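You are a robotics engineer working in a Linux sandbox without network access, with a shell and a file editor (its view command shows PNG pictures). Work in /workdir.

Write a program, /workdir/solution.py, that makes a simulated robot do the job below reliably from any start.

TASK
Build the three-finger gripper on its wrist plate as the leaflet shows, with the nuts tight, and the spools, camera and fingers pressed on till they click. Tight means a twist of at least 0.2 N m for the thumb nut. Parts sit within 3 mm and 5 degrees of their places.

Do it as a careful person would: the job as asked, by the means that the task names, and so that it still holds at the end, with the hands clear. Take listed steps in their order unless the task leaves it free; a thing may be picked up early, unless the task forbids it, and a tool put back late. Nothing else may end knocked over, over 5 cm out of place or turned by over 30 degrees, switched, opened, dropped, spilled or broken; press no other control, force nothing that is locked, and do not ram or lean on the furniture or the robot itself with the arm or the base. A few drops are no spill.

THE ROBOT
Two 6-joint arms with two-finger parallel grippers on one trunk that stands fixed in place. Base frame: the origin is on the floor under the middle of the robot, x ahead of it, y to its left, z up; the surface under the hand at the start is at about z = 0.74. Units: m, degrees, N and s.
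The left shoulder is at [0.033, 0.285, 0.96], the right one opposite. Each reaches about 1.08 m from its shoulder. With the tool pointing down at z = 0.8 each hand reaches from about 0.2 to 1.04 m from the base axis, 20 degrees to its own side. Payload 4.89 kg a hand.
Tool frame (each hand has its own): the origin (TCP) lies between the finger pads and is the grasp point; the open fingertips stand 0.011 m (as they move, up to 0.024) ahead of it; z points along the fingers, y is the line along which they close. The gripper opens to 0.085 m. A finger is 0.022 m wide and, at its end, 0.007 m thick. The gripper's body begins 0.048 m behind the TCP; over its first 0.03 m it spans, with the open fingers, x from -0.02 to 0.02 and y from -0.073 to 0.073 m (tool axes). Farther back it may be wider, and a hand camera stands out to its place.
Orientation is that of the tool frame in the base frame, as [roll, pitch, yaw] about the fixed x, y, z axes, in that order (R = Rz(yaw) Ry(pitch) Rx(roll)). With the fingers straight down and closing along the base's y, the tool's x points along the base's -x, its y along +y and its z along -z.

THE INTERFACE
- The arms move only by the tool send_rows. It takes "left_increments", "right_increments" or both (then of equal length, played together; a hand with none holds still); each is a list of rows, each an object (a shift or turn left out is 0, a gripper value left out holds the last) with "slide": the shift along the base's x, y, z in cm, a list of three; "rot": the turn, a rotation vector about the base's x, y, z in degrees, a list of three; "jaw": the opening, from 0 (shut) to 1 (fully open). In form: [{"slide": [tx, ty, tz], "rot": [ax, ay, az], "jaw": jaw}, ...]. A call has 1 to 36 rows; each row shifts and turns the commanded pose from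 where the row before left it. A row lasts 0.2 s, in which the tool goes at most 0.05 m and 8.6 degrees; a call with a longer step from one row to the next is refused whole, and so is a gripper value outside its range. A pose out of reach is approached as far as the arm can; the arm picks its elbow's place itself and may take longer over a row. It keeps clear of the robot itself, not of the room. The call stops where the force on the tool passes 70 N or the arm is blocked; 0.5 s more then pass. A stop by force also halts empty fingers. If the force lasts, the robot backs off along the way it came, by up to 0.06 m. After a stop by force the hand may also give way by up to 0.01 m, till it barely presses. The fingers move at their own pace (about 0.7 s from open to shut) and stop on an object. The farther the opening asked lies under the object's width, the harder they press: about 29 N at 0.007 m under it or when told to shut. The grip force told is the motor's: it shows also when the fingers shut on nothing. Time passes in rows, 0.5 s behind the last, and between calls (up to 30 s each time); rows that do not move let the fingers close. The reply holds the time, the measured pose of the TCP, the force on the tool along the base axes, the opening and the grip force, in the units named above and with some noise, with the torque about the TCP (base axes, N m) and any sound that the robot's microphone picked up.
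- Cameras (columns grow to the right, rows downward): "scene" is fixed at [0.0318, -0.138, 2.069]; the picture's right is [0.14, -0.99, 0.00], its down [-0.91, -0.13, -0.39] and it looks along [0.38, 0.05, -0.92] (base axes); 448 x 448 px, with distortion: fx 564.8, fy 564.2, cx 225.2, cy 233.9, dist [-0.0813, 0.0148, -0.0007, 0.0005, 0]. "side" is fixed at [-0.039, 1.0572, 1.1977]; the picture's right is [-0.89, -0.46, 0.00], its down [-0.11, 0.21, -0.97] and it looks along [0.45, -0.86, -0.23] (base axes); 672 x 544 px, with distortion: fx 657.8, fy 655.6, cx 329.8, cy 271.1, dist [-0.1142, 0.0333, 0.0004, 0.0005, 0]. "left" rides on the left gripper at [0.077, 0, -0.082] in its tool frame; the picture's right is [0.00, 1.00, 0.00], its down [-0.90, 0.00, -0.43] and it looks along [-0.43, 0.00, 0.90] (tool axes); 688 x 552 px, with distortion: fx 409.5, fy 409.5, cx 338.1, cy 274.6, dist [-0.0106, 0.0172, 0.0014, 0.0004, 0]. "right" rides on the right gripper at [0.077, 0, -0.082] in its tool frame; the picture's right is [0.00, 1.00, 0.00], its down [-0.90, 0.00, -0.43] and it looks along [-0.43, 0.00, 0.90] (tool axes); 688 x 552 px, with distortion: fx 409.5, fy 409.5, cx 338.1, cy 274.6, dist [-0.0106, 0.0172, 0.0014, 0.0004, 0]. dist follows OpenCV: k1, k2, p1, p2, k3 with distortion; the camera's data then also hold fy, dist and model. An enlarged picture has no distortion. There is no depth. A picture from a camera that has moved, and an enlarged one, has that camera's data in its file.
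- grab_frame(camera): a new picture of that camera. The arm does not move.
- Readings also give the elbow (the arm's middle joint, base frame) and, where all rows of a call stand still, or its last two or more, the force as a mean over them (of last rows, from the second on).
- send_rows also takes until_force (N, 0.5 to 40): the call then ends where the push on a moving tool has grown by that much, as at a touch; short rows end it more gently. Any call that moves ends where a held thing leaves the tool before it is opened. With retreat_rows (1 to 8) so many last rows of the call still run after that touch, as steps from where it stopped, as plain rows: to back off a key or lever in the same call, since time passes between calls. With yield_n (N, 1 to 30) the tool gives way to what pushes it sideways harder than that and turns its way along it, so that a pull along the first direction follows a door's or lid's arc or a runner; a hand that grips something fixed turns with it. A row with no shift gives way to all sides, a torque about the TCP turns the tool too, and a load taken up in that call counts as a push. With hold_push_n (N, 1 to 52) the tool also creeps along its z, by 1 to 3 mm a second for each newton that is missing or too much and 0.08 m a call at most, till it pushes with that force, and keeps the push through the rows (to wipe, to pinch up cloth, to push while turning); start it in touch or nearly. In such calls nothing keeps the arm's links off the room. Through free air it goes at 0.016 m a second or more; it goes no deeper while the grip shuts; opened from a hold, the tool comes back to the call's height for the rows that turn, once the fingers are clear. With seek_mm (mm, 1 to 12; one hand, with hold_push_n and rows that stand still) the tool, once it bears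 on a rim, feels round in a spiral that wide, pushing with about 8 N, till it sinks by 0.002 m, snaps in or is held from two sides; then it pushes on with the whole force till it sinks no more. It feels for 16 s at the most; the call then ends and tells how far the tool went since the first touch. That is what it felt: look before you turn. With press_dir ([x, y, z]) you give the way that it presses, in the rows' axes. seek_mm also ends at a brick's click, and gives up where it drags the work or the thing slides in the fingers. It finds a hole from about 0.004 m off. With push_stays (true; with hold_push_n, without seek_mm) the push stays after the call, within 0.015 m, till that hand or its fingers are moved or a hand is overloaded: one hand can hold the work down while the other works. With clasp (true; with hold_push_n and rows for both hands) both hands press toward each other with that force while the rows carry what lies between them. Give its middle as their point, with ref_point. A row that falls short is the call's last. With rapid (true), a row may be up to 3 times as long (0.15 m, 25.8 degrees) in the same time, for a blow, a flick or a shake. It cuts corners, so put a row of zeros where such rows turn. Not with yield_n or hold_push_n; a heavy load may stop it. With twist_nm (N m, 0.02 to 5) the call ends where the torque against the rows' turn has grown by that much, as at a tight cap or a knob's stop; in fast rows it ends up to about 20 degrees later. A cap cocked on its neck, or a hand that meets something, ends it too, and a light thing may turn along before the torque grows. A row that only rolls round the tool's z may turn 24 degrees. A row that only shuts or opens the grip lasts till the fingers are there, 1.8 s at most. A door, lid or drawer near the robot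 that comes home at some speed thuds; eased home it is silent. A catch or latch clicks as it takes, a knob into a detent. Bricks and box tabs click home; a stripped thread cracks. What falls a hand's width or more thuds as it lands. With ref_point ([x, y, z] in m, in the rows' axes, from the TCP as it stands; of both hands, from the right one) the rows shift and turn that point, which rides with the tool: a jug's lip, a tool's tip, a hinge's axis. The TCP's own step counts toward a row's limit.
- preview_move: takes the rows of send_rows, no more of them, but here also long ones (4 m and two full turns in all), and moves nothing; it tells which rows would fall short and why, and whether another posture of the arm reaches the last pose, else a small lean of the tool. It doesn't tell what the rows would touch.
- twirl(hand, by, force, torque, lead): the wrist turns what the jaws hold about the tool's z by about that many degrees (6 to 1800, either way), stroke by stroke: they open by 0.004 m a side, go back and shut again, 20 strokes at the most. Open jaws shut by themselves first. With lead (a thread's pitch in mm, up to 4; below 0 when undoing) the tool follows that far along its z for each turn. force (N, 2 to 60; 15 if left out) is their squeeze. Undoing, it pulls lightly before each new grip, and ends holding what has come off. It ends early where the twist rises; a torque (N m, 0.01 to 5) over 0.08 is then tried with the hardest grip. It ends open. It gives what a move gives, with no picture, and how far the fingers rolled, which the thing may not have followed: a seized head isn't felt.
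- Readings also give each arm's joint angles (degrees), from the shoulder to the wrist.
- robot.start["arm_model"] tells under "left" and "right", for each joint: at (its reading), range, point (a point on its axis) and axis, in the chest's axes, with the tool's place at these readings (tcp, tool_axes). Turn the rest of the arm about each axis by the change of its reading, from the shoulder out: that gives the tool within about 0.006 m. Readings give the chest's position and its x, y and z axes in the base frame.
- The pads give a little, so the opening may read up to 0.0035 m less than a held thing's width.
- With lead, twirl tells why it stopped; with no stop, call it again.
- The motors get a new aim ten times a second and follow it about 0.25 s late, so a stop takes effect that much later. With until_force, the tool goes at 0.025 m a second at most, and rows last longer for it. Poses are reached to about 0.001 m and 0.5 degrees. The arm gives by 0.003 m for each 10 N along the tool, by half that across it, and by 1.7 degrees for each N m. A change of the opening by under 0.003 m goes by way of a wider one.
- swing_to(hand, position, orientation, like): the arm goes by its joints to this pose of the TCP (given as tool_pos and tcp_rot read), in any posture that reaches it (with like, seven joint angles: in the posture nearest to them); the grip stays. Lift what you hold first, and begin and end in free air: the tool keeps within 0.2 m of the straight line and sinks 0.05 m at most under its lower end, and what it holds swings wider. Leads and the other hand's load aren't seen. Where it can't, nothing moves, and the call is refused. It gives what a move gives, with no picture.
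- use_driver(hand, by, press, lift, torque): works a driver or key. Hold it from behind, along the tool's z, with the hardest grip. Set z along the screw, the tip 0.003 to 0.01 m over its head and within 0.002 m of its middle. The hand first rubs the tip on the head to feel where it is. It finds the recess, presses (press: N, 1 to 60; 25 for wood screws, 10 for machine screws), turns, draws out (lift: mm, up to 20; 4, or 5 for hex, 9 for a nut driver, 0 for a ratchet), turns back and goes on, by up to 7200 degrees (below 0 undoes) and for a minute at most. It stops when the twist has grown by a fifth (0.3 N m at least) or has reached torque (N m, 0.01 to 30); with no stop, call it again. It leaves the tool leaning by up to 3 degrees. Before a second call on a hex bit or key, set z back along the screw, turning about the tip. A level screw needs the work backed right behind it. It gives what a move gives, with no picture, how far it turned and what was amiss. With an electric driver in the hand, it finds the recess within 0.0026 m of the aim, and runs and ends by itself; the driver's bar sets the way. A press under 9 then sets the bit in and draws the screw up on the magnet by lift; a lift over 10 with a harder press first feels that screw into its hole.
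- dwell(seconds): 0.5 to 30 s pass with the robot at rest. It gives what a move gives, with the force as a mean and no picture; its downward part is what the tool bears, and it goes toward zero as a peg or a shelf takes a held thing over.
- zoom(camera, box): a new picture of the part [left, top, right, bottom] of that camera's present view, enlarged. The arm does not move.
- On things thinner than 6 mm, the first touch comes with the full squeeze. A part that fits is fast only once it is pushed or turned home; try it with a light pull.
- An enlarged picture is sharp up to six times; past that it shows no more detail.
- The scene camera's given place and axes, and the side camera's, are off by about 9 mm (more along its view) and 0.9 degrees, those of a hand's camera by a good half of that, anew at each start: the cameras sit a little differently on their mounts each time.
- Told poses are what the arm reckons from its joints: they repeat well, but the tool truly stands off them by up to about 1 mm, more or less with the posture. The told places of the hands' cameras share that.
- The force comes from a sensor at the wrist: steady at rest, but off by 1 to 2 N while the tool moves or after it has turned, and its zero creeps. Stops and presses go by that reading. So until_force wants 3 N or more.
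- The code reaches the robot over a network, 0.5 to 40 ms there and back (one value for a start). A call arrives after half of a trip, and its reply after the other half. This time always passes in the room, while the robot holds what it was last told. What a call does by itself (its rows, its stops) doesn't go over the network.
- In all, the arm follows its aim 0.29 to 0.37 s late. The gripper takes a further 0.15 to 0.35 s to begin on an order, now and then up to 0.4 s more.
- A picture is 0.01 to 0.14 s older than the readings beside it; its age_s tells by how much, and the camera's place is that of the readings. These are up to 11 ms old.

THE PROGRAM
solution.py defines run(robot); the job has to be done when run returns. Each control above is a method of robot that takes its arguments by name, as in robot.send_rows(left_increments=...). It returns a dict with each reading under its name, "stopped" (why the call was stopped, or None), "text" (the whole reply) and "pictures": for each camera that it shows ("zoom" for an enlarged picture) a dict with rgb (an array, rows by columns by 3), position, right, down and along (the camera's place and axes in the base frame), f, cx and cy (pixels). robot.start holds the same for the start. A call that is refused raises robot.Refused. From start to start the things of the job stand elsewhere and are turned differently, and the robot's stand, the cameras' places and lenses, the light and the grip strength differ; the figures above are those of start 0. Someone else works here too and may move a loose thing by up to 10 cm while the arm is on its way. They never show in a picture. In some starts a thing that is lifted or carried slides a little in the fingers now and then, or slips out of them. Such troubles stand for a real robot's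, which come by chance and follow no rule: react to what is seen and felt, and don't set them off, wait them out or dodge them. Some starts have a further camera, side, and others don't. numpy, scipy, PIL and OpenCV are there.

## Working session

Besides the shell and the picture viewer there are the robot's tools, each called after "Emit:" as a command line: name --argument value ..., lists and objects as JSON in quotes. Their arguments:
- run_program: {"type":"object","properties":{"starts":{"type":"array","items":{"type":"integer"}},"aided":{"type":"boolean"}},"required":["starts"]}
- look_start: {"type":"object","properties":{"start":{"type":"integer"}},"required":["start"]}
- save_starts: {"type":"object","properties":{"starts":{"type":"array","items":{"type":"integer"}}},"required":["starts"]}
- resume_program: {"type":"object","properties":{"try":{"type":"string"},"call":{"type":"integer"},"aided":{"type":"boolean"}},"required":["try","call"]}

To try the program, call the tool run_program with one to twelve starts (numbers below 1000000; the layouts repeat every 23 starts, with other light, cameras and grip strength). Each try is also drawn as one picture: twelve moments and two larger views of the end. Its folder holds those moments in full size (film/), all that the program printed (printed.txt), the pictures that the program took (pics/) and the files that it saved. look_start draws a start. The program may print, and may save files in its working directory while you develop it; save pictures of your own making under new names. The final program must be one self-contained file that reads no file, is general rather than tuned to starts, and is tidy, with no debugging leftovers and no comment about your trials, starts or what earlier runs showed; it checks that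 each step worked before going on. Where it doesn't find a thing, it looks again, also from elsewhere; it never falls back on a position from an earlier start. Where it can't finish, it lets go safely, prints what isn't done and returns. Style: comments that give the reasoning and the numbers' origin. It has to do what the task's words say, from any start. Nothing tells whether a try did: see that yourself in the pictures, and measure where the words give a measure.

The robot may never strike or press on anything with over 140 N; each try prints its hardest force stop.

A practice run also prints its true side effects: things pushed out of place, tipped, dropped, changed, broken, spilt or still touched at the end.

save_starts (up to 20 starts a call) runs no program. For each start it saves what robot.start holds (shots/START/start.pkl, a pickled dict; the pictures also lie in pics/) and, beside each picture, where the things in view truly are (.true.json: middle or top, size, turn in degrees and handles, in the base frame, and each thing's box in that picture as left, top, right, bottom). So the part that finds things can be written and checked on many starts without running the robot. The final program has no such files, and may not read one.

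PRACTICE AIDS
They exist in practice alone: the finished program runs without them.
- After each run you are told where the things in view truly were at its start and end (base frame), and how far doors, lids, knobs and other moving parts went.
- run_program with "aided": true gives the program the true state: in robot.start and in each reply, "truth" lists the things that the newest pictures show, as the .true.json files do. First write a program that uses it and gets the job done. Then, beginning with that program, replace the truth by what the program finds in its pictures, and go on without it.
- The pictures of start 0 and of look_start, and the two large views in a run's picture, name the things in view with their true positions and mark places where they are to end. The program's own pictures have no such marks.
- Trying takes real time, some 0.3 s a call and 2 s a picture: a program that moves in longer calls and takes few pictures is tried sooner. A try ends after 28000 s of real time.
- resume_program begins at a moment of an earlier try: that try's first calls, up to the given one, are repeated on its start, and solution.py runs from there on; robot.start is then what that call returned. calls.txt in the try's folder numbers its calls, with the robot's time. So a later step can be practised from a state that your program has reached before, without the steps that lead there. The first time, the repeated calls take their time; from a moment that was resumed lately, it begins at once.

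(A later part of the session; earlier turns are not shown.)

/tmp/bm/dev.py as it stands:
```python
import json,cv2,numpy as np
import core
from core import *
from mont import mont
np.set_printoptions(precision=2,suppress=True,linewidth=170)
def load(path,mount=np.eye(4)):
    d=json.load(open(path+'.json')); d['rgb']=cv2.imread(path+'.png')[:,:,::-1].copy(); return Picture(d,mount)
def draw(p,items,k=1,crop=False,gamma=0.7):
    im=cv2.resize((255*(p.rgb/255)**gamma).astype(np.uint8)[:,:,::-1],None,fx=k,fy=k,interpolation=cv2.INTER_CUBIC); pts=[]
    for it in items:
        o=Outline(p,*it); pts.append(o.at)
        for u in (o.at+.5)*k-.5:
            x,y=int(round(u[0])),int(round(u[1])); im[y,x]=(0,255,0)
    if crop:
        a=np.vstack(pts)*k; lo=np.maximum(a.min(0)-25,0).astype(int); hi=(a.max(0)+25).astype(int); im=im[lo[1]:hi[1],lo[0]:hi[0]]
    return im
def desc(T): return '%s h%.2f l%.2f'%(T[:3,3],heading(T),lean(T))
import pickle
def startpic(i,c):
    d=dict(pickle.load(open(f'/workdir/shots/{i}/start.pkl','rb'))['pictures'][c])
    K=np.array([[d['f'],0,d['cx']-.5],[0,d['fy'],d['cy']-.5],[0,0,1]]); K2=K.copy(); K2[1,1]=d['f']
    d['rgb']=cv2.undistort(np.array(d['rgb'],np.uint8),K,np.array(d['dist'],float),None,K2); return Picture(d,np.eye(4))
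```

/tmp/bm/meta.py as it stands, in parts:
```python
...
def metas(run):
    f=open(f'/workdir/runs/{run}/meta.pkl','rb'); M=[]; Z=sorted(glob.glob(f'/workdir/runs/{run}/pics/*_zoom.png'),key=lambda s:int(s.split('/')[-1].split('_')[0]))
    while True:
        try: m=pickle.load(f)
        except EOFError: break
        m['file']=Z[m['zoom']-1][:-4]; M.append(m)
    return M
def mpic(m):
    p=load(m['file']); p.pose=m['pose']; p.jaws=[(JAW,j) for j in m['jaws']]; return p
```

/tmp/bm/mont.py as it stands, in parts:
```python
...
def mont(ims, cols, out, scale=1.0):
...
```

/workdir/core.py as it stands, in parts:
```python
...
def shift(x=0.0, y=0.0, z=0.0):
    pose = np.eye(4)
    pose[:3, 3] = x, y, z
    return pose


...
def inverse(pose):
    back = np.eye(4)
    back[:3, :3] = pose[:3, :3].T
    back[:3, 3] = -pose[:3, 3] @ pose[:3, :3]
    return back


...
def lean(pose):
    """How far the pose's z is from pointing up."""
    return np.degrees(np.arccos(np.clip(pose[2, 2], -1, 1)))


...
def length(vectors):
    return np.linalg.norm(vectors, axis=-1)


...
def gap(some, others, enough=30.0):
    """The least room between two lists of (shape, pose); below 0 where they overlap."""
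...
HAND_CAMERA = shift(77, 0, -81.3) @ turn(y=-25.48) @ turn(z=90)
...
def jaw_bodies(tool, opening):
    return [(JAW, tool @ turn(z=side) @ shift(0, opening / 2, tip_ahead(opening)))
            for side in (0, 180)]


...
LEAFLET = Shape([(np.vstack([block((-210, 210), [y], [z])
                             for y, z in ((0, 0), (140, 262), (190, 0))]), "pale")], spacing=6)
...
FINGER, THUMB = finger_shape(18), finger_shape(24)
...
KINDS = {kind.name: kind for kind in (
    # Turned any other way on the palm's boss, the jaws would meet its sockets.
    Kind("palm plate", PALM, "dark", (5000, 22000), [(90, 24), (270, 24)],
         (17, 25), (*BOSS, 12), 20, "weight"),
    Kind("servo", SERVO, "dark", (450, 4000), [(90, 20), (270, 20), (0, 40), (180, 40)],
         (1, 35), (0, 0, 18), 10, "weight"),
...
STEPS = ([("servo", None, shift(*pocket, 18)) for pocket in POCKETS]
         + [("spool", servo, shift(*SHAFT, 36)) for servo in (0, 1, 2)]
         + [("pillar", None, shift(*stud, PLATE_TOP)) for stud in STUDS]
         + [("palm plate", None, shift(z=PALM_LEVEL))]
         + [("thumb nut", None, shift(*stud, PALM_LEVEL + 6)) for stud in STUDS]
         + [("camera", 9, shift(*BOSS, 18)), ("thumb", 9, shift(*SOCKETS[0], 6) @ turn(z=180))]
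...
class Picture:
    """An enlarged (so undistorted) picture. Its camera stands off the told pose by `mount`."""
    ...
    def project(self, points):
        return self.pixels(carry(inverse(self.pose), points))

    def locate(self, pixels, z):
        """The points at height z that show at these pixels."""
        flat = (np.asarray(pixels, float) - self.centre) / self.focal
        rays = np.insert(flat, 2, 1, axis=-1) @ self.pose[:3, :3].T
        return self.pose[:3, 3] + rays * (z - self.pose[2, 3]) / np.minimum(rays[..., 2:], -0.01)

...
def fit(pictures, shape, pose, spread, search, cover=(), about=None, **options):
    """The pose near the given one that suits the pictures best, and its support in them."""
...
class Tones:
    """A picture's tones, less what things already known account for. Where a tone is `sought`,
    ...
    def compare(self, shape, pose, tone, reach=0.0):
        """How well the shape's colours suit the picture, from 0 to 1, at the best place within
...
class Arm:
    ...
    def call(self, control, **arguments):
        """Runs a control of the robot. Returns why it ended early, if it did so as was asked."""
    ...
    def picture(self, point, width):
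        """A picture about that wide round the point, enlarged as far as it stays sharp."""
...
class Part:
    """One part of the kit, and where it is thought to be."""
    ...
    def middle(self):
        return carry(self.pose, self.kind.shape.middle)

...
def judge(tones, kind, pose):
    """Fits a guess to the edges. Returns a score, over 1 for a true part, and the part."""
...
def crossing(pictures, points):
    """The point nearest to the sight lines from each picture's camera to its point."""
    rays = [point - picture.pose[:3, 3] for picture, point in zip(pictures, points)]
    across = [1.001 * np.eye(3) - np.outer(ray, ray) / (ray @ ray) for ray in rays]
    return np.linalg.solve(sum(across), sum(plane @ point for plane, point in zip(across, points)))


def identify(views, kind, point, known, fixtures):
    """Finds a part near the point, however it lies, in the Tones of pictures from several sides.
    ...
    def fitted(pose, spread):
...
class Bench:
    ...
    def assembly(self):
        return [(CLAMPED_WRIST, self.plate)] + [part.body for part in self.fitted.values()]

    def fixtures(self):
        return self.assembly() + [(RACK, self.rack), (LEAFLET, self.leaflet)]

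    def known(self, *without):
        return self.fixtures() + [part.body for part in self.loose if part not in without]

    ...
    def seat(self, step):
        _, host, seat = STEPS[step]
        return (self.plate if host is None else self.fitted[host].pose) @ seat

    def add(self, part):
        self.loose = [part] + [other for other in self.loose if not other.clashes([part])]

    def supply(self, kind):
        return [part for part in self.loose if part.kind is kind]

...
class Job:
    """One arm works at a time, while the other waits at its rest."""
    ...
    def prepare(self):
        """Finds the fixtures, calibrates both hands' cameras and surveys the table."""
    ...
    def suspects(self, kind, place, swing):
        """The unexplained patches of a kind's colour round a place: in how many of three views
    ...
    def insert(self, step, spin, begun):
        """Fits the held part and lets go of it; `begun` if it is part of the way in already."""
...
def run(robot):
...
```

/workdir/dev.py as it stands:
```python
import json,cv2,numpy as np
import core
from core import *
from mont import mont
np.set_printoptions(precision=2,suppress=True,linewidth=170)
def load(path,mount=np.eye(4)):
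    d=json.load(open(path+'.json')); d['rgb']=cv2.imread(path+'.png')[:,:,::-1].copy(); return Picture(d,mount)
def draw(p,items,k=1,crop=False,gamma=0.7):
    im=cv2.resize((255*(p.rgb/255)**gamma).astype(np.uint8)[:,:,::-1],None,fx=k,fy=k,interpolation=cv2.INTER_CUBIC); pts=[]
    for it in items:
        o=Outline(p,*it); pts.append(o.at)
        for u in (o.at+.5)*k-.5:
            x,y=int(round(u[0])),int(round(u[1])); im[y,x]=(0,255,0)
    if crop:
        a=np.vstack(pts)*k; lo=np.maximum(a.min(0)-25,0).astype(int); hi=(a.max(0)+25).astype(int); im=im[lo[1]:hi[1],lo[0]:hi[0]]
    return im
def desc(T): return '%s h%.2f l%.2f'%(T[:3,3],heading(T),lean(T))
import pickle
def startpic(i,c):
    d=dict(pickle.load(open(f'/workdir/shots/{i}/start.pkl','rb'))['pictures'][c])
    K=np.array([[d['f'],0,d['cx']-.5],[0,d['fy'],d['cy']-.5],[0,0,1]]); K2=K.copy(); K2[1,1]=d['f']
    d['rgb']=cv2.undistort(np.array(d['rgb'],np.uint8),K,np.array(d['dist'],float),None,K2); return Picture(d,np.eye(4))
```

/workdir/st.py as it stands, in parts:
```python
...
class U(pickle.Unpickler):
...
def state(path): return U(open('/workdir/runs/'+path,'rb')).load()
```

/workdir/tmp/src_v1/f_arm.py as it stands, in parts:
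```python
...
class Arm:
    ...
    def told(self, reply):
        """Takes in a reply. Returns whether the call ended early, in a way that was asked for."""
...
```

```bash
cd /workdir && ls runs/022_start101 && ls runs/022_start101/pics | head -8 && ls runs/022_start101/pics | wc -l && sed -n '112,150p' runs/022_start101/calls.txt | cut -c1-220; cat meta.py mont.py
```

```text
calls.txt
film
film.png
pics
printed.txt
solution.py
000_left.json
000_left.png
000_right.json
000_right.png
000_scene.json
000_scene.png
000_side.json
000_side.png
282
112 209.2 s send_rows
113 211.2 s send_rows
114 212.5 s send_rows
115 213.5 s send_rows
116 213.6 s zoom
117 219.1 s send_rows
118 219.1 s zoom
119 220.1 s send_rows
120 221.9 s send_rows
121 223.2 s send_rows
122 226.1 s send_rows
123 226.1 s zoom
124 227.1 s send_rows
125 233.4 s send_rows
126 234.8 s send_rows
127 235.9 s send_rows
128 235.9 s zoom
129 239.8 s send_rows
130 239.8 s zoom
131 240.8 s send_rows
132 242.6 s send_rows
133 243.9 s send_rows
134 247.6 s send_rows
135 247.7 s zoom
136 248.7 s send_rows
137 255.0 s send_rows
138 256.2 s send_rows
139 257.3 s send_rows
140 257.3 s zoom
141 261.8 s send_rows
142 261.8 s zoom
143 262.9 s send_rows
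144 264.5 s send_rows
145 265.7 s send_rows
146 268.9 s send_rows
147 268.9 s zoom
148 269.9 s send_rows
149 276.2 s send_rows
150 278.1 s send_rows
from dev import *
import glob
def metas(run):
    f=open(f'/workdir/runs/{run}/meta.pkl','rb'); M=[]; Z=sorted(glob.glob(f'/workdir/runs/{run}/pics/*_zoom.png'),key=lambda s:int(s.split('/')[-1].split('_')[0]))
    while True:
        try: m=pickle.load(f)
        except EOFError: break
        m['file']=Z[m['zoom']-1][:-4]; M.append(m)
    return M
def mpic(m):
    p=load(m['file']); p.pose=m['pose']; p.jaws=[(JAW,j) for j in m['jaws']]; return p
import sys, cv2, numpy as np
def mont(ims, cols, out, scale=1.0):
    ims=[cv2.imread(i) if isinstance(i,str) else i for i in ims]
    if scale!=1: ims=[cv2.resize(i,None,fx=scale,fy=scale,interpolation=cv2.INTER_AREA if scale<1 else cv2.INTER_CUBIC) for i in ims]
    h=max(i.shape[0] for i in ims); w=max(i.shape[1] for i in ims)
    rows=(len(ims)+cols-1)//cols
    M=np.zeros((rows*h,cols*w,3),np.uint8)
    for k,i in enumerate(ims):
        M[(k//cols)*h:(k//cols)*h+i.shape[0],(k%cols)*w:(k%cols)*w+i.shape[1]]=i
    cv2.imwrite(out,M)
if __name__=='__main__':
    mont(sys.argv[4:],int(sys.argv[2]),sys.argv[1],float(sys.argv[3]))
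```

```bash
cd /workdir && cat > pv.py <<'EOF'
"""pv.py cols scale RUN:from-to ...: montage of a clean run's zoom pictures, labelled by call."""
import sys,glob,cv2,json,numpy as np
from mont import mont
def zooms(r):
    n,s=r.split('_'); run='/workdir/runs/%03d_start%s'%(int(n),s)
    calls=[int(l.split()[0]) for l in open(run+'/calls.txt') if l.split()[-1]=='zoom']
    Z=sorted(glob.glob(run+'/pics/*_zoom.png'),key=lambda s:int(s.split('/')[-1].split('_')[0]))
    return dict(zip(calls,[z[:-4] for z in Z]))
if __name__=='__main__':
    ims=[]
    for a in sys.argv[3:]:
        r,rng=a.split(':'); lo,hi=map(int,(rng+'-'+rng).split('-')[:2])
        for c,z in zooms(r).items():
            if lo<=c<=hi:
                im=(255*(cv2.imread(z+'.png')/255)**.75).astype(np.uint8); cv2.putText(im,str(c),(5,35),0,1.3,(0,255,255),3); ims.append(im)
    mont(ims,int(sys.argv[1]),'/workdir/tmp/m.png',float(sys.argv[2])); print(len(ims))
EOF
sed -n '150,172p' runs/022_start101/calls.txt | tr '\n' ';'; python3 pv.py 4 0.5 22_101:153-185
```

```text
150 278.1 s send_rows;151 279.3 s send_rows;152 279.3 s zoom;153 282.4 s send_rows;154 282.4 s zoom;155 283.5 s send_rows;156 285.7 s send_rows;157 287.6 s send_rows;158 293.3 s send_rows;159 297.1 s send_rows;160 297.1 s zoom;161 298.2 s send_rows;162 304.3 s send_rows;163 305.3 s send_rows;164 312.1 s send_rows;165 318.2 s send_rows;166 318.2 s zoom;167 323.2 s send_rows;168 323.2 s zoom;169 328.0 s send_rows;170 328.0 s zoom;171 335.8 s send_rows;172 335.8 s zoom;11
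```

View /workdir/tmp/m.png

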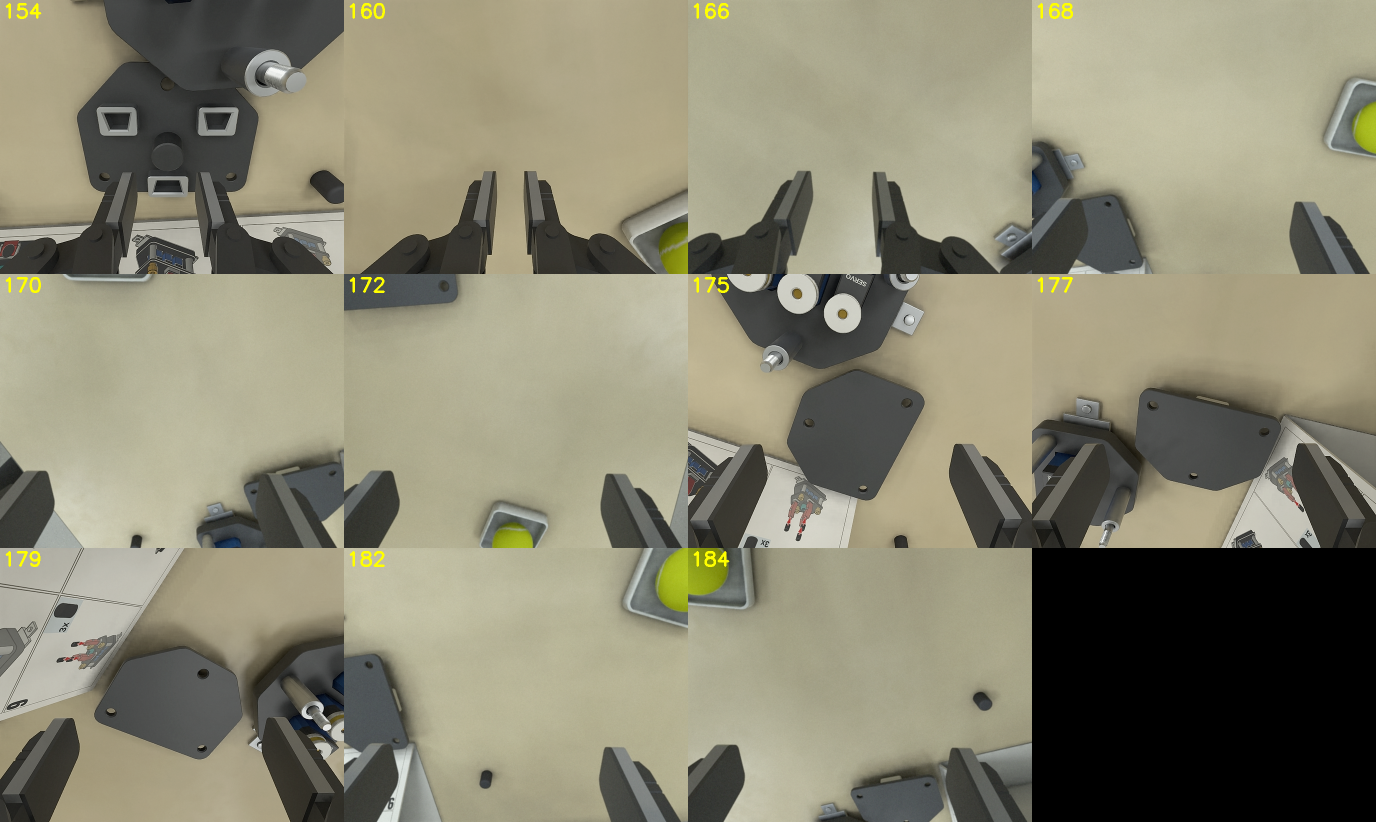

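```bash
cd /workdir && python3 - <<'EOF'
from pv import *
for c,z in zooms('22_19').items():
    if c>140:
        j=json.load(open(z+'.json')); print(c,(1000*np.array(j['position'])).round().astype(int).tolist(),end='; ')
EOF
python3 pv.py 4 0.5 22_19:172-196 22_19:392-412
```

```text
142 [612, -227, 980]; 144 [390, -138, 1082]; 146 [497, 77, 1082]; 148 [621, -206, 1082]; 150 [291, -98, 973]; 152 [350, 135, 973]; 154 [530, -117, 973]; 156 [344, -25, 899]; 162 [417, 88, 899]; 168 [428, 166, 931]; 174 [388, 54, 831]; 180 [398, 110, 900]; 185 [549, -169, 970]; 190 [550, -168, 928]; 192 [403, 5, 900]; 197 [475, -261, 970]; 202 [476, -261, 928]; 204 [602, -173, 901]; 210 [637, -149, 960]; 213 [428, 95, 912]; 217 [453, 70, 912]; 221 [419, 105, 912]; 225 [393, 131, 912]; 229 [383, 105, 913]; 233 [358, 130, 912]; 237 [416, 96, 912]; 241 [349, 164, 912]; 245 [452, 96, 913]; 249 [383, 165, 912]; 253 [418, 128, 912]; 257 [487, 62, 912]; 261 [428, 163, 912]; 265 [392, 95, 912]; 269 [419, 70, 913]; 273 [486, 105, 912]; 277 [452, 106, 913]; 281 [357, 199, 913]; 285 [392, 199, 911]; 289 [522, 71, 912]; 293 [384, 130, 913]; 297 [452, 61, 913]; 301 [392, 164, 912]; 305 [488, 71, 912]; 309 [418, 140, 912]; 313 [393, 165, 912]; 317 [453, 130, 912]; 321 [384, 200, 912]; 325 [512, 129, 912]; 329 [477, 131, 912]; 335 [344, 208, 901]; 338 [268, 215, 1082]; 340 [493, 303, 1081]; 342 [393, 11, 1081]; 344 [240, 227, 972]; 346 [464, 317, 973]; 348 [367, 24, 973]; 350 [324, 206, 901]; 355 [484, -151, 959]; 360 [485, -150, 952]; 362 [471, -247, 900]; 367 [611, -72, 958]; 375 [591, -78, 960]; 377 [442, -292, 900]; 385 [354, -226, 1082]; 387 [503, -38, 1081]; 389 [567, -340, 1082]; 391 [354, -255, 973]; 393 [517, -81, 972]; 395 [554, -388, 972]; 397 [565, -418, 901]; 402 [456, -114, 958]; 413 [484,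 -30, 954]; 415 [383, -152, 1082]; 417 [496, 60, 1082]; 419 [612, -226, 1081]; 421 [353, -257, 972]; 423 [517, -81, 972]; 425 [553, -388, 973]; 427 [384, -153, 1081]; 429 [496, 62, 1082]; 431 [613, -226, 1082]; 433 [353, -257, 973]; 435 [516, -81, 973]; 437 [553, -388, 974]; 9
```

View /workdir/tmp/m.png

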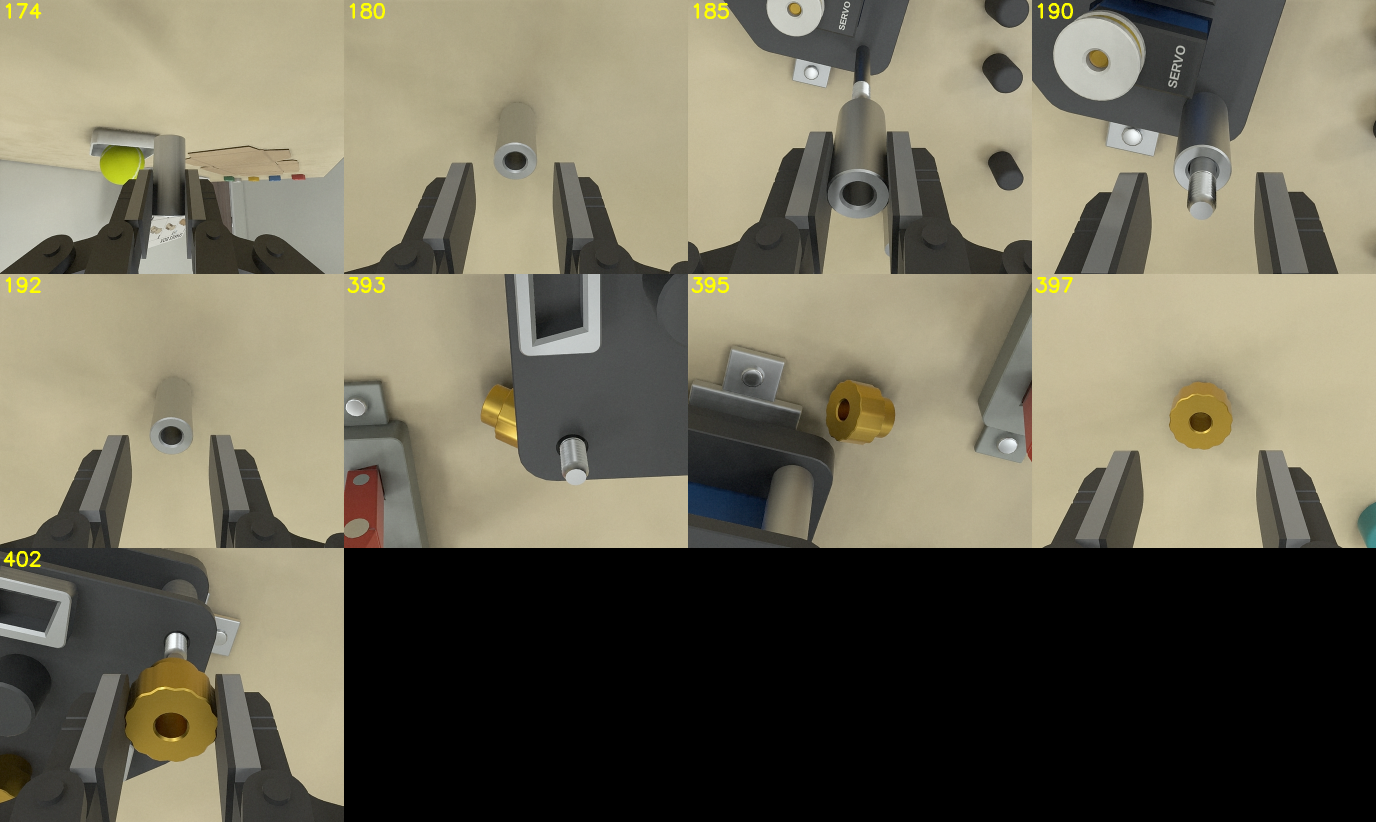

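```bash
cd /workdir && export OMP_NUM_THREADS=1 && cat st.py && cat > /tmp/t3.py <<'EOF'
import sys; sys.path.insert(0,'/workdir')
from st import *
import glob
for r in sorted(glob.glob('runs/017_*')+glob.glob('runs/019_start[27]')):
    j=state(r[5:]+'/state_032.pkl'); b=j.bench; out=[]
    for p in b.loose:
        g=min(gap([(p.kind.shape,shift(z=z)@p.pose)],b.assembly()+[(LEAFLET,b.leaflet)]) for z in range(0,40,5))
        if g<12: out.append((p.kind.name,round(g,1), round(gap([p.body],[(LEAFLET,b.leaflet)],60))))
    print(r[5:],out)
EOF
python3 /tmp/t3.py; grep -l "palm plate: it slipped" runs/0*/printed.txt; python3 pv.py 4 0.5 22_19:204-217 22_404:165-215
```

```text
"""Loads a saved job state offline."""
from dev import *
import core, pickle
class U(pickle.Unpickler):
    def persistent_load(s,p): return getattr(core,p[1]) if p[0]=='g' else core.KINDS[p[1]] if p[0]=='k' else None
def state(path): return U(open('/workdir/runs/'+path,'rb')).load()
017_start0 [('thumb nut', np.float64(11.2), 60)]
017_start1 []
017_start10 [('pillar', np.float64(1.5), 60), ('finger tip', np.float64(9.5), 60)]
017_start11 []
017_start12 []
017_start13 [('pillar', np.float64(5.2), 60), ('palm plate', np.float64(7.5), 45), ('thumb nut', np.float64(10.1), 60)]
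017_start3 [('pillar', np.float64(6.9), 60)]
017_start4 [('servo', np.float64(1.6), 60)]
017_start5 [('spool', np.float64(4.9), 60), ('pillar', np.float64(0.3), 60)]
017_start6 [('spool', np.float64(6.4), 60)]
017_start8 [('pillar', np.float64(9.1), 60)]
017_start9 [('palm plate', np.float64(-7.6), 32)]
019_start2 [('palm plate', np.float64(5.5), 59), ('spool', np.float64(10.2), 60), ('thumb nut', np.float64(9.6), 60)]
019_start7 [('servo', np.float64(4.0), 60)]
runs/015_start11/printed.txt
runs/016_start4/printed.txt
runs/017_start0/printed.txt
18
```

View /workdir/tmp/m.png

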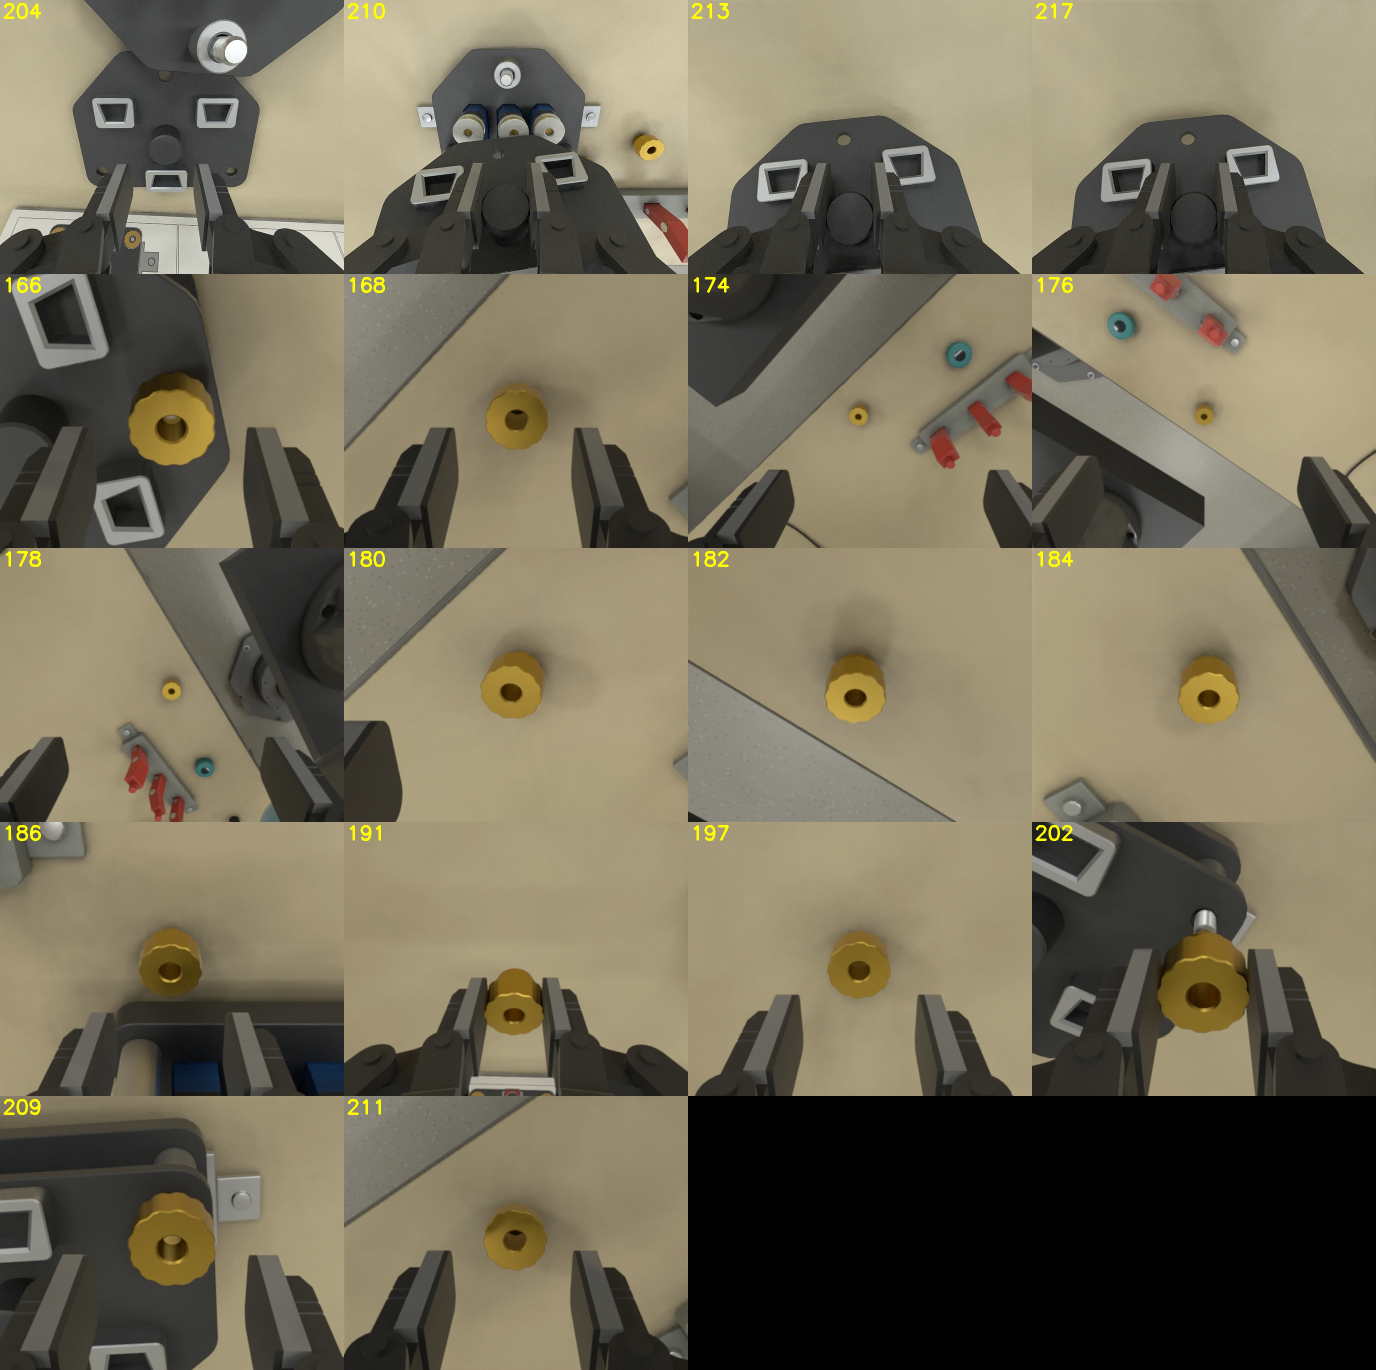

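```bash
cd /workdir && python3 - <<'EOF'
from pv import *
for r,lo,hi in (('22_15',150,260),('22_16',95,290)):
  print(r)
  for c,z in zooms(r).items():
    if lo<c<hi:
        j=json.load(open(z+'.json')); print(c,*(1000*np.array(j['position'])).round().astype(int).tolist(),end='; ')
  print()
EOF
```

```text
22_15
151 527 -235 923; 157 528 -235 924; 159 566 -201 900; 161 488 -225 1082; 163 646 -44 1081; 165 694 -350 1081; 167 490 -228 974; 169 649 -47 973; 171 695 -354 972; 173 720 -212 901; 178 527 -297 924; 183 528 -296 923; 185 669 21 901; 187 649 55 902; 192 535 -219 970; 197 536 -220 927; 199 435 -84 901; 204 475 -88 970; 209 475 -88 928; 212 675 192 902; 214 686 156 900; 219 549 -181 970; 224 549 -182 929; 227 695 -469 900; 232 637 -515 913; 238 688 -544 929; 243 687 -549 939; 249 780 -549 901; 254 484 -200 961; 259 484 -199 953; 
22_16
99 527 -297 923; 105 527 -297 923; 107 382 -211 901; 112 535 -219 970; 117 536 -219 929; 119 577 -14 900; 124 474 -88 970; 129 475 -88 928; 131 495 -369 886; 133 362 -285 1081; 135 542 -124 1082; 137 551 -434 1083; 139 381 -232 1028; 141 536 -46 1028; 143 592 -350 1028; 145 388 -255 1028; 147 554 -82 1027; 149 589 -389 1028; 151 373 -287 973; 153 554 -128 973; 155 561 -436 973; 157 397 -273 1002; 159 573 -110 1002; 161 590 -418 1002; 163 275 -314 1010; 165 473 -178 1010; 167 442 -486 1010; 169 392 -205 1028; 171 533 -10 1028; 173 609 -309 1028; 175 402 -228 1082; 177 555 -43 1082; 179 612 -347 1081; 181 274 -309 1055; 183 469 -169 1057; 185 446 -476 1056; 187 275 -237 1083; 189 416 -43 1081; 191 491 -343 1081; 193 399 -175 987; 195 525 30 986; 197 622 -263 986; 199 532 -223 1083; 201 691 -43 1082; 203 737 -348 1081; 205 425 -180 1001; 207 558 19 1001; 209 645 -278 1001; 211 282 -299 991; 213 470 -149 992; 215 462 -459 992; 217 339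 -279 973; 219 516 -116 972; 221 531 -426 972; 223 366 -242 1002; 225 523 -60 1001; 227 573 -366 1002; 229 299 -437 1082; 231 540 -420 1082; 233 359 -671 1082; 235 540 -472 1082; 237 769 -395 1082; 239 656 -684 1082; 241 313 -7 1083; 243 340 232 1082; 245 553 7 1082; 247 551 20 1082; 249 631 247 1081; 251 789 -19 1081; 253 411 -394 1082; 255 425 -154 1083; 257 650 -367 1082; 259 452 -328 1029; 261 425 -89 1027; 263 682 -262 1027; 265 452 -359 1028; 267 444 -118 1027; 269 687 -311 1027; 271 416 -389 996; 273 426 -149 996; 275 653 -359 996; 277 533 -223 912; 282 360 -180 927; 288 362 -219 901; 
```

```bash
cd /workdir && python3 pv.py 5 0.42 22_15:185-187 22_15:212-214 22_16:131-137 22_16:151-155 22_16:217-221 22_16:271-288
```

```text
20
```

View /workdir/tmp/m.png

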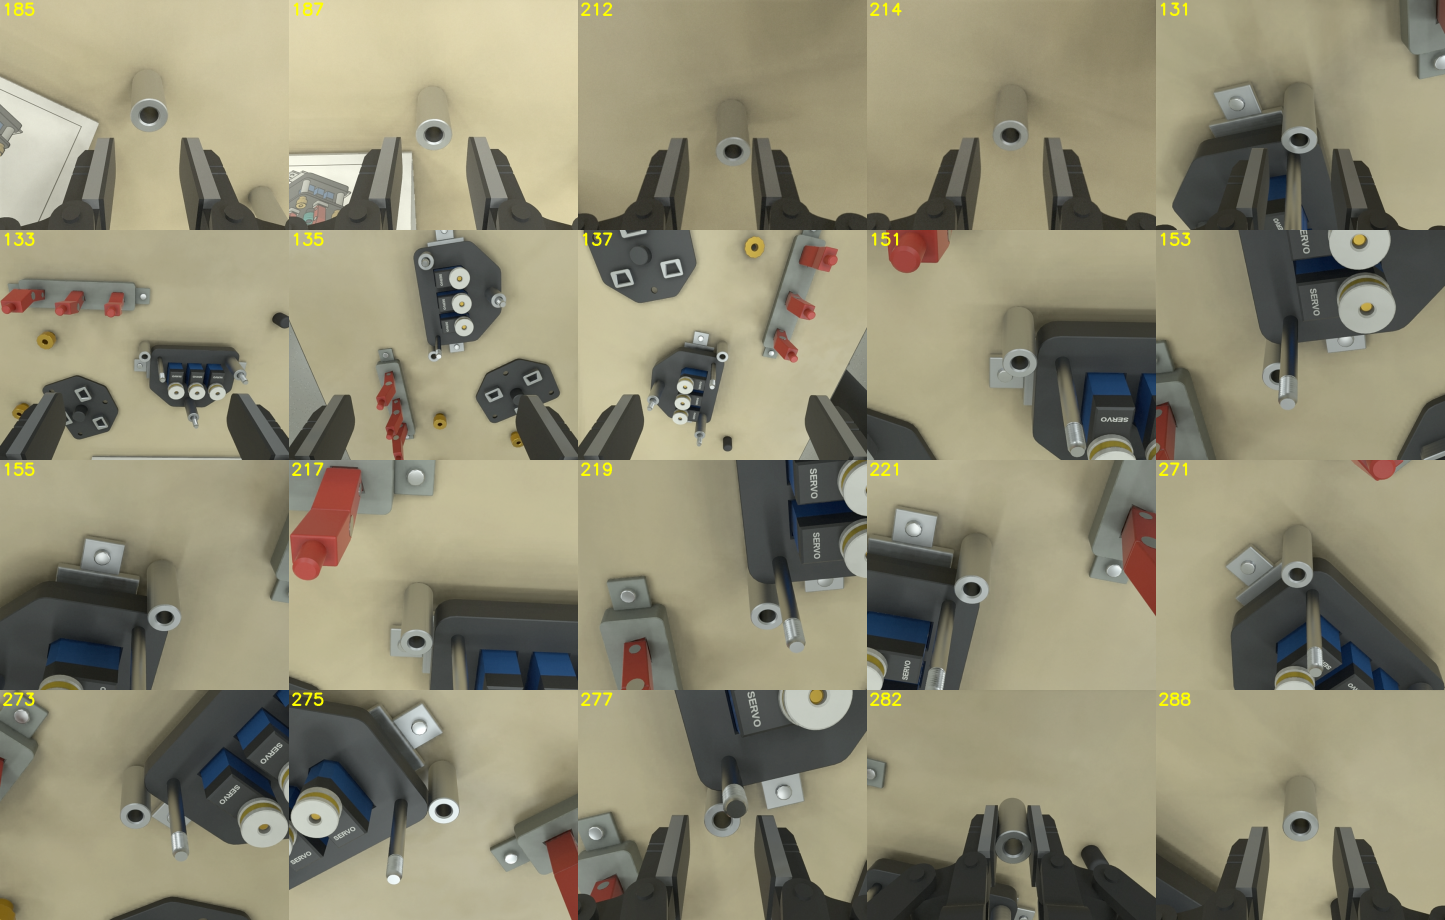

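```bash
cd /workdir && export OMP_NUM_THREADS=1 && cat dev.py | head -30; ls shots | tr '\n' ' '; cat > rp.py <<'EOF'
"""Replays prepare() on the pictures of a clean run."""
from st import *
from pv import zooms
import json, os
class Fake:
    class Refused(Exception): pass
    def __init__(s,r):
        n=int(r.split('_')[1]); s.start=pickle.load(open(f'/workdir/shots/{n if os.path.exists(f"/workdir/shots/{n}") else n%23}/start.pkl','rb')); s.Z=iter(zooms(r).values()); s.r=dict(s.start)
    def send_rows(s,**k):
        for a in ('left','right'):
            for row in k.get(a+'_increments',[]):
                s.r[a+'_tool_pos']=np.add(s.r[a+'_tool_pos'],np.array(row['slide'])/100)
                s.r[a+'_tcp_rot']=(Rotation.from_rotvec(row['rot'],degrees=True)*Rotation.from_euler('xyz',s.r[a+'_tcp_rot'],degrees=True)).as_euler('xyz',degrees=True)
                if 'jaw' in row: s.r[a+'_grip_width']=row['jaw']*.085
        return dict(s.r)
    def zoom(s,**k): return {**s.r,'pictures':{'zoom':data(next(s.Z))}}
def data(z): return {**json.load(open(z+'.json')),'rgb':cv2.imread(z+'.png')[:,:,::-1]}
names={id(v):k for k,v in vars(core).items() if isinstance(v,Shape)}
class P(pickle.Pickler):
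    def persistent_id(s,o):
        if isinstance(o,Shape) and id(o) in names: return ('g',names[id(o)])
        if isinstance(o,Kind): return ('k',o.name)
        if isinstance(o,Fake): return ('r','')
def job(r,steps=0,keep=None):
    f=f'/workdir/tmp/job_{r}.pkl'
    if not os.path.exists(f): j=Job(Fake(r)); j.prepare(); P(open(f,'wb')).dump(j)
    j=U(open(f,'rb')).load(); b=j.bench
    for q in range(steps):
        k=KINDS[STEPS[q][0]]; b.loose.remove(max(b.supply(k),key=lambda p:length(p.middle[:2]-keep) if keep else 0)); b.fitted[q]=Part(k,b.seat(q))
    return j
def pic(j,r,call,opening=85,arm='right'):
    a=getattr(j,arm); p=Picture(data(zooms(r)[call]),a.mount,a.error); p.jaws=jaw_bodies(p.told@inverse(HAND_CAMERA),opening+.3); return p
EOF
cat > /tmp/t4.py <<'EOF'
import sys; sys.path.insert(0,'/workdir')
from rp import *
j=job('22_16',8,(520,-280)); b=j.bench; k=KINDS['pillar']; part=b.supply(k)[0]; print(part.middle, gap([part.body],b.fixtures()))
p=pic(j,'22_16',131,29); t=Tones(p,j.right.wood,b.assembly()); print('hover',t.compare(*part.body,'pale',5)[0],judge(t,k,part.pose)[0],fit([p],k.shape,part.pose,[2,2,0,0,0,0],0,b.assembly(),reaches=(2.5,1.5,.8,.5))[1])
b.loose.remove(part)
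for cs in ((151,153,155),(217,219,221),(271,273,275)):
    V=[Tones(pic(j,'22_16',c),j.right.wood,b.known(),'pale') for c in cs]
    s,q=identify(V,k,part.middle,b.known(),b.fixtures()); print(cs,s,q.middle,lean(q.pose))
    pose,s=fit([v.picture for v in V],k.shape,part.pose,[2,2,0,0,0,0],0,b.known(),reaches=(2.5,1.5,.8,.5)); print('  true',s,[v.compare(k.shape,pose,'pale')[0] for v in V])
EOF
python3 /tmp/t4.py
```

```text
import json,cv2,numpy as np
import core
from core import *
from mont import mont
np.set_printoptions(precision=2,suppress=True,linewidth=170)
def load(path,mount=np.eye(4)):
    d=json.load(open(path+'.json')); d['rgb']=cv2.imread(path+'.png')[:,:,::-1].copy(); return Picture(d,mount)
def draw(p,items,k=1,crop=False,gamma=0.7):
    im=cv2.resize((255*(p.rgb/255)**gamma).astype(np.uint8)[:,:,::-1],None,fx=k,fy=k,interpolation=cv2.INTER_CUBIC); pts=[]
    for it in items:
        o=Outline(p,*it); pts.append(o.at)
        for u in (o.at+.5)*k-.5:
            x,y=int(round(u[0])),int(round(u[1])); im[y,x]=(0,255,0)
    if crop:
        a=np.vstack(pts)*k; lo=np.maximum(a.min(0)-25,0).astype(int); hi=(a.max(0)+25).astype(int); im=im[lo[1]:hi[1],lo[0]:hi[0]]
    return im
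def desc(T): return '%s h%.2f l%.2f'%(T[:3,3],heading(T),lean(T))
import pickle
def startpic(i,c):
    d=dict(pickle.load(open(f'/workdir/shots/{i}/start.pkl','rb'))['pictures'][c])
    K=np.array([[d['f'],0,d['cx']-.5],[0,d['fy'],d['cy']-.5],[0,0,1]]); K2=K.copy(); K2[1,1]=d['f']
    d['rgb']=cv2.undistort(np.array(d['rgb'],np.uint8),K,np.array(d['dist'],float),None,K2); return Picture(d,np.eye(4))
0 1 10 11 12 13 14 15 16 17 18 19 2 3 4 5 6 7 8 9 [ 519.04 -279.77  761.  ] 2.161986083035586
hover 0.36918845772743225 0.9437409316052255 0.9207920511158458
(151, 153, 155) 1.6359488048356896 [ 519.67 -279.33  761.  ] 8.537736462515939e-07
  true 0.8330079439591458 [0.5700954794883728, 0.7760738730430603, 0.7749578952789307]
(217, 219, 221) 1.4928345291779785 [ 519.57 -279.6   761.  ] 0.0
  true 0.7926490642934431 [0.41426777839660645, 0.8955634832382202, 0.7164298295974731]
(271, 273, 275) 2.0062995021360597 [ 519.61 -279.5   761.  ] 8.537736462515939e-07
  true 0.8636073545546479 [0.6753392219543457, 0.907471239566803, 0.917949914932251]
```

```bash
cd /workdir && export OMP_NUM_THREADS=1 && cat > /tmp/t5.py <<'EOF'
import sys; sys.path.insert(0,'/workdir')
from rp import *
from meta import metas, mpic
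for run,c in (('019_start12',184),('019_start7',159)):
    m=[m for m in metas(run) if m['call']==c][0]; print(run,fit([mpic(m)],FINGER,m['bodies'][0][1],[1.5,1.5,0,0,0,2],0,[],reaches=(2.5,1.5,.8,.5))[1])
j=job('22_16',8,(520,-280)); b=j.bench; k=KINDS['pillar']; part=b.supply(k)[0]; b.loose.remove(part)
for cs in ((133,135,137),):
    j.views=lambda *a:(pic(j,'22_16',c) for c in cs); j.arm=j.right
    S=j.suspects(k,part.middle,0); print(S)
for cs in ((139,141,143),(145,147,149),(151,153,155),(157,159,161),(217,219,221)):
    V=[Tones(pic(j,'22_16',c),j.right.wood,b.known(),'pale') for c in cs]
    pt=crossing([v.picture for v in V],[v.picture.locate(v.picture.size/2,760) for v in V])
    s,q=identify(V,k,pt,b.known(),b.fixtures()); print(cs,pt,s,q.middle,lean(q.pose))
ims=[]
for c,o in ((131,29),(151,85),(217,85)):
    p=pic(j,'22_16',c,o); t=Tones(p,j.right.wood,b.known(),'pale'); x,y=p.project(part.middle+[0,6.5,21]).round().astype(int); rel=(p.smooth[y,x]+4)/j.right.wood; print(c,rel,np.log(rel/rel[1]))
    ims+=[draw(p,[]),cv2.cvtColor((255*t.maps['pale']).astype(np.uint8),cv2.COLOR_GRAY2BGR)]
mont(ims,4,'tmp/m.png',.5)
EOF
python3 /tmp/t5.py
```

```text
019_start12 0.26083035995903353
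019_start7 0.4091994115447766
[(3, array([ 530.6 , -282.98,  751.  ])), (3, array([ 536.77, -202.81,  806.  ])), (3, array([ 536.97, -232.86,  806.  ])), (3, array([ 544.01, -195.81,  806.  ])), (3, array([ 544.22, -225.87,  806.  ])), (3, array([ 544.89, -238.45,  806.  ])), (3, array([ 544.65, -208.6 ,  806.  ])), (2, array([ 544.55, -271.07,  764.37])), (2, array([ 513.83, -296.02,  751.  ])), (2, array([ 554.98, -264.49,  779.58])), (2, array([ 517.49, -270.26,  764.37])), (1, array([ 430.21, -384.7 ,  791.97])), (1, array([ 430.2 , -329.14,  787.49])), (1, array([ 297.82, -509.36,  751.  ])), (1, array([ 556.31, -128.83,  764.37])), (1, array([ 544.04, -166.02,  806.01])), (1, array([ 441.08, -346.95,  804.9 ])), (1, array([ 435.52, -306.45,  780.59])), (1, array([ 446.19, -395.9 ,  766.5 ]))]
(139, 141, 143) [ 536.86 -202.77  805.83] 0.0 [ 536.86 -202.77  826.83] 0.0
(145, 147, 149) [ 545.06 -238.17  805.93] 0.0 [ 545.06 -238.17  826.93] 0.0
(151, 153, 155) [ 530.63 -282.99  751.04] 0.6182726278186367 [ 509.12 -273.52  762.27] 145.16689899704514
(157, 159, 161) [ 554.74 -264.45  779.81] 0.0 [ 554.74 -264.45  800.81] 0.0
(217, 219, 221) [ 496.42 -271.68  751.78] 0.0 [ 496.42 -271.68  772.78] 0.0
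131 [0.81 0.89 1.13] [-0.1   0.    0.24]
151 [0.82 0.9  1.11] [-0.1   0.    0.21]
217 [0.86 0.95 1.16] [-0.1  0.   0.2]
```

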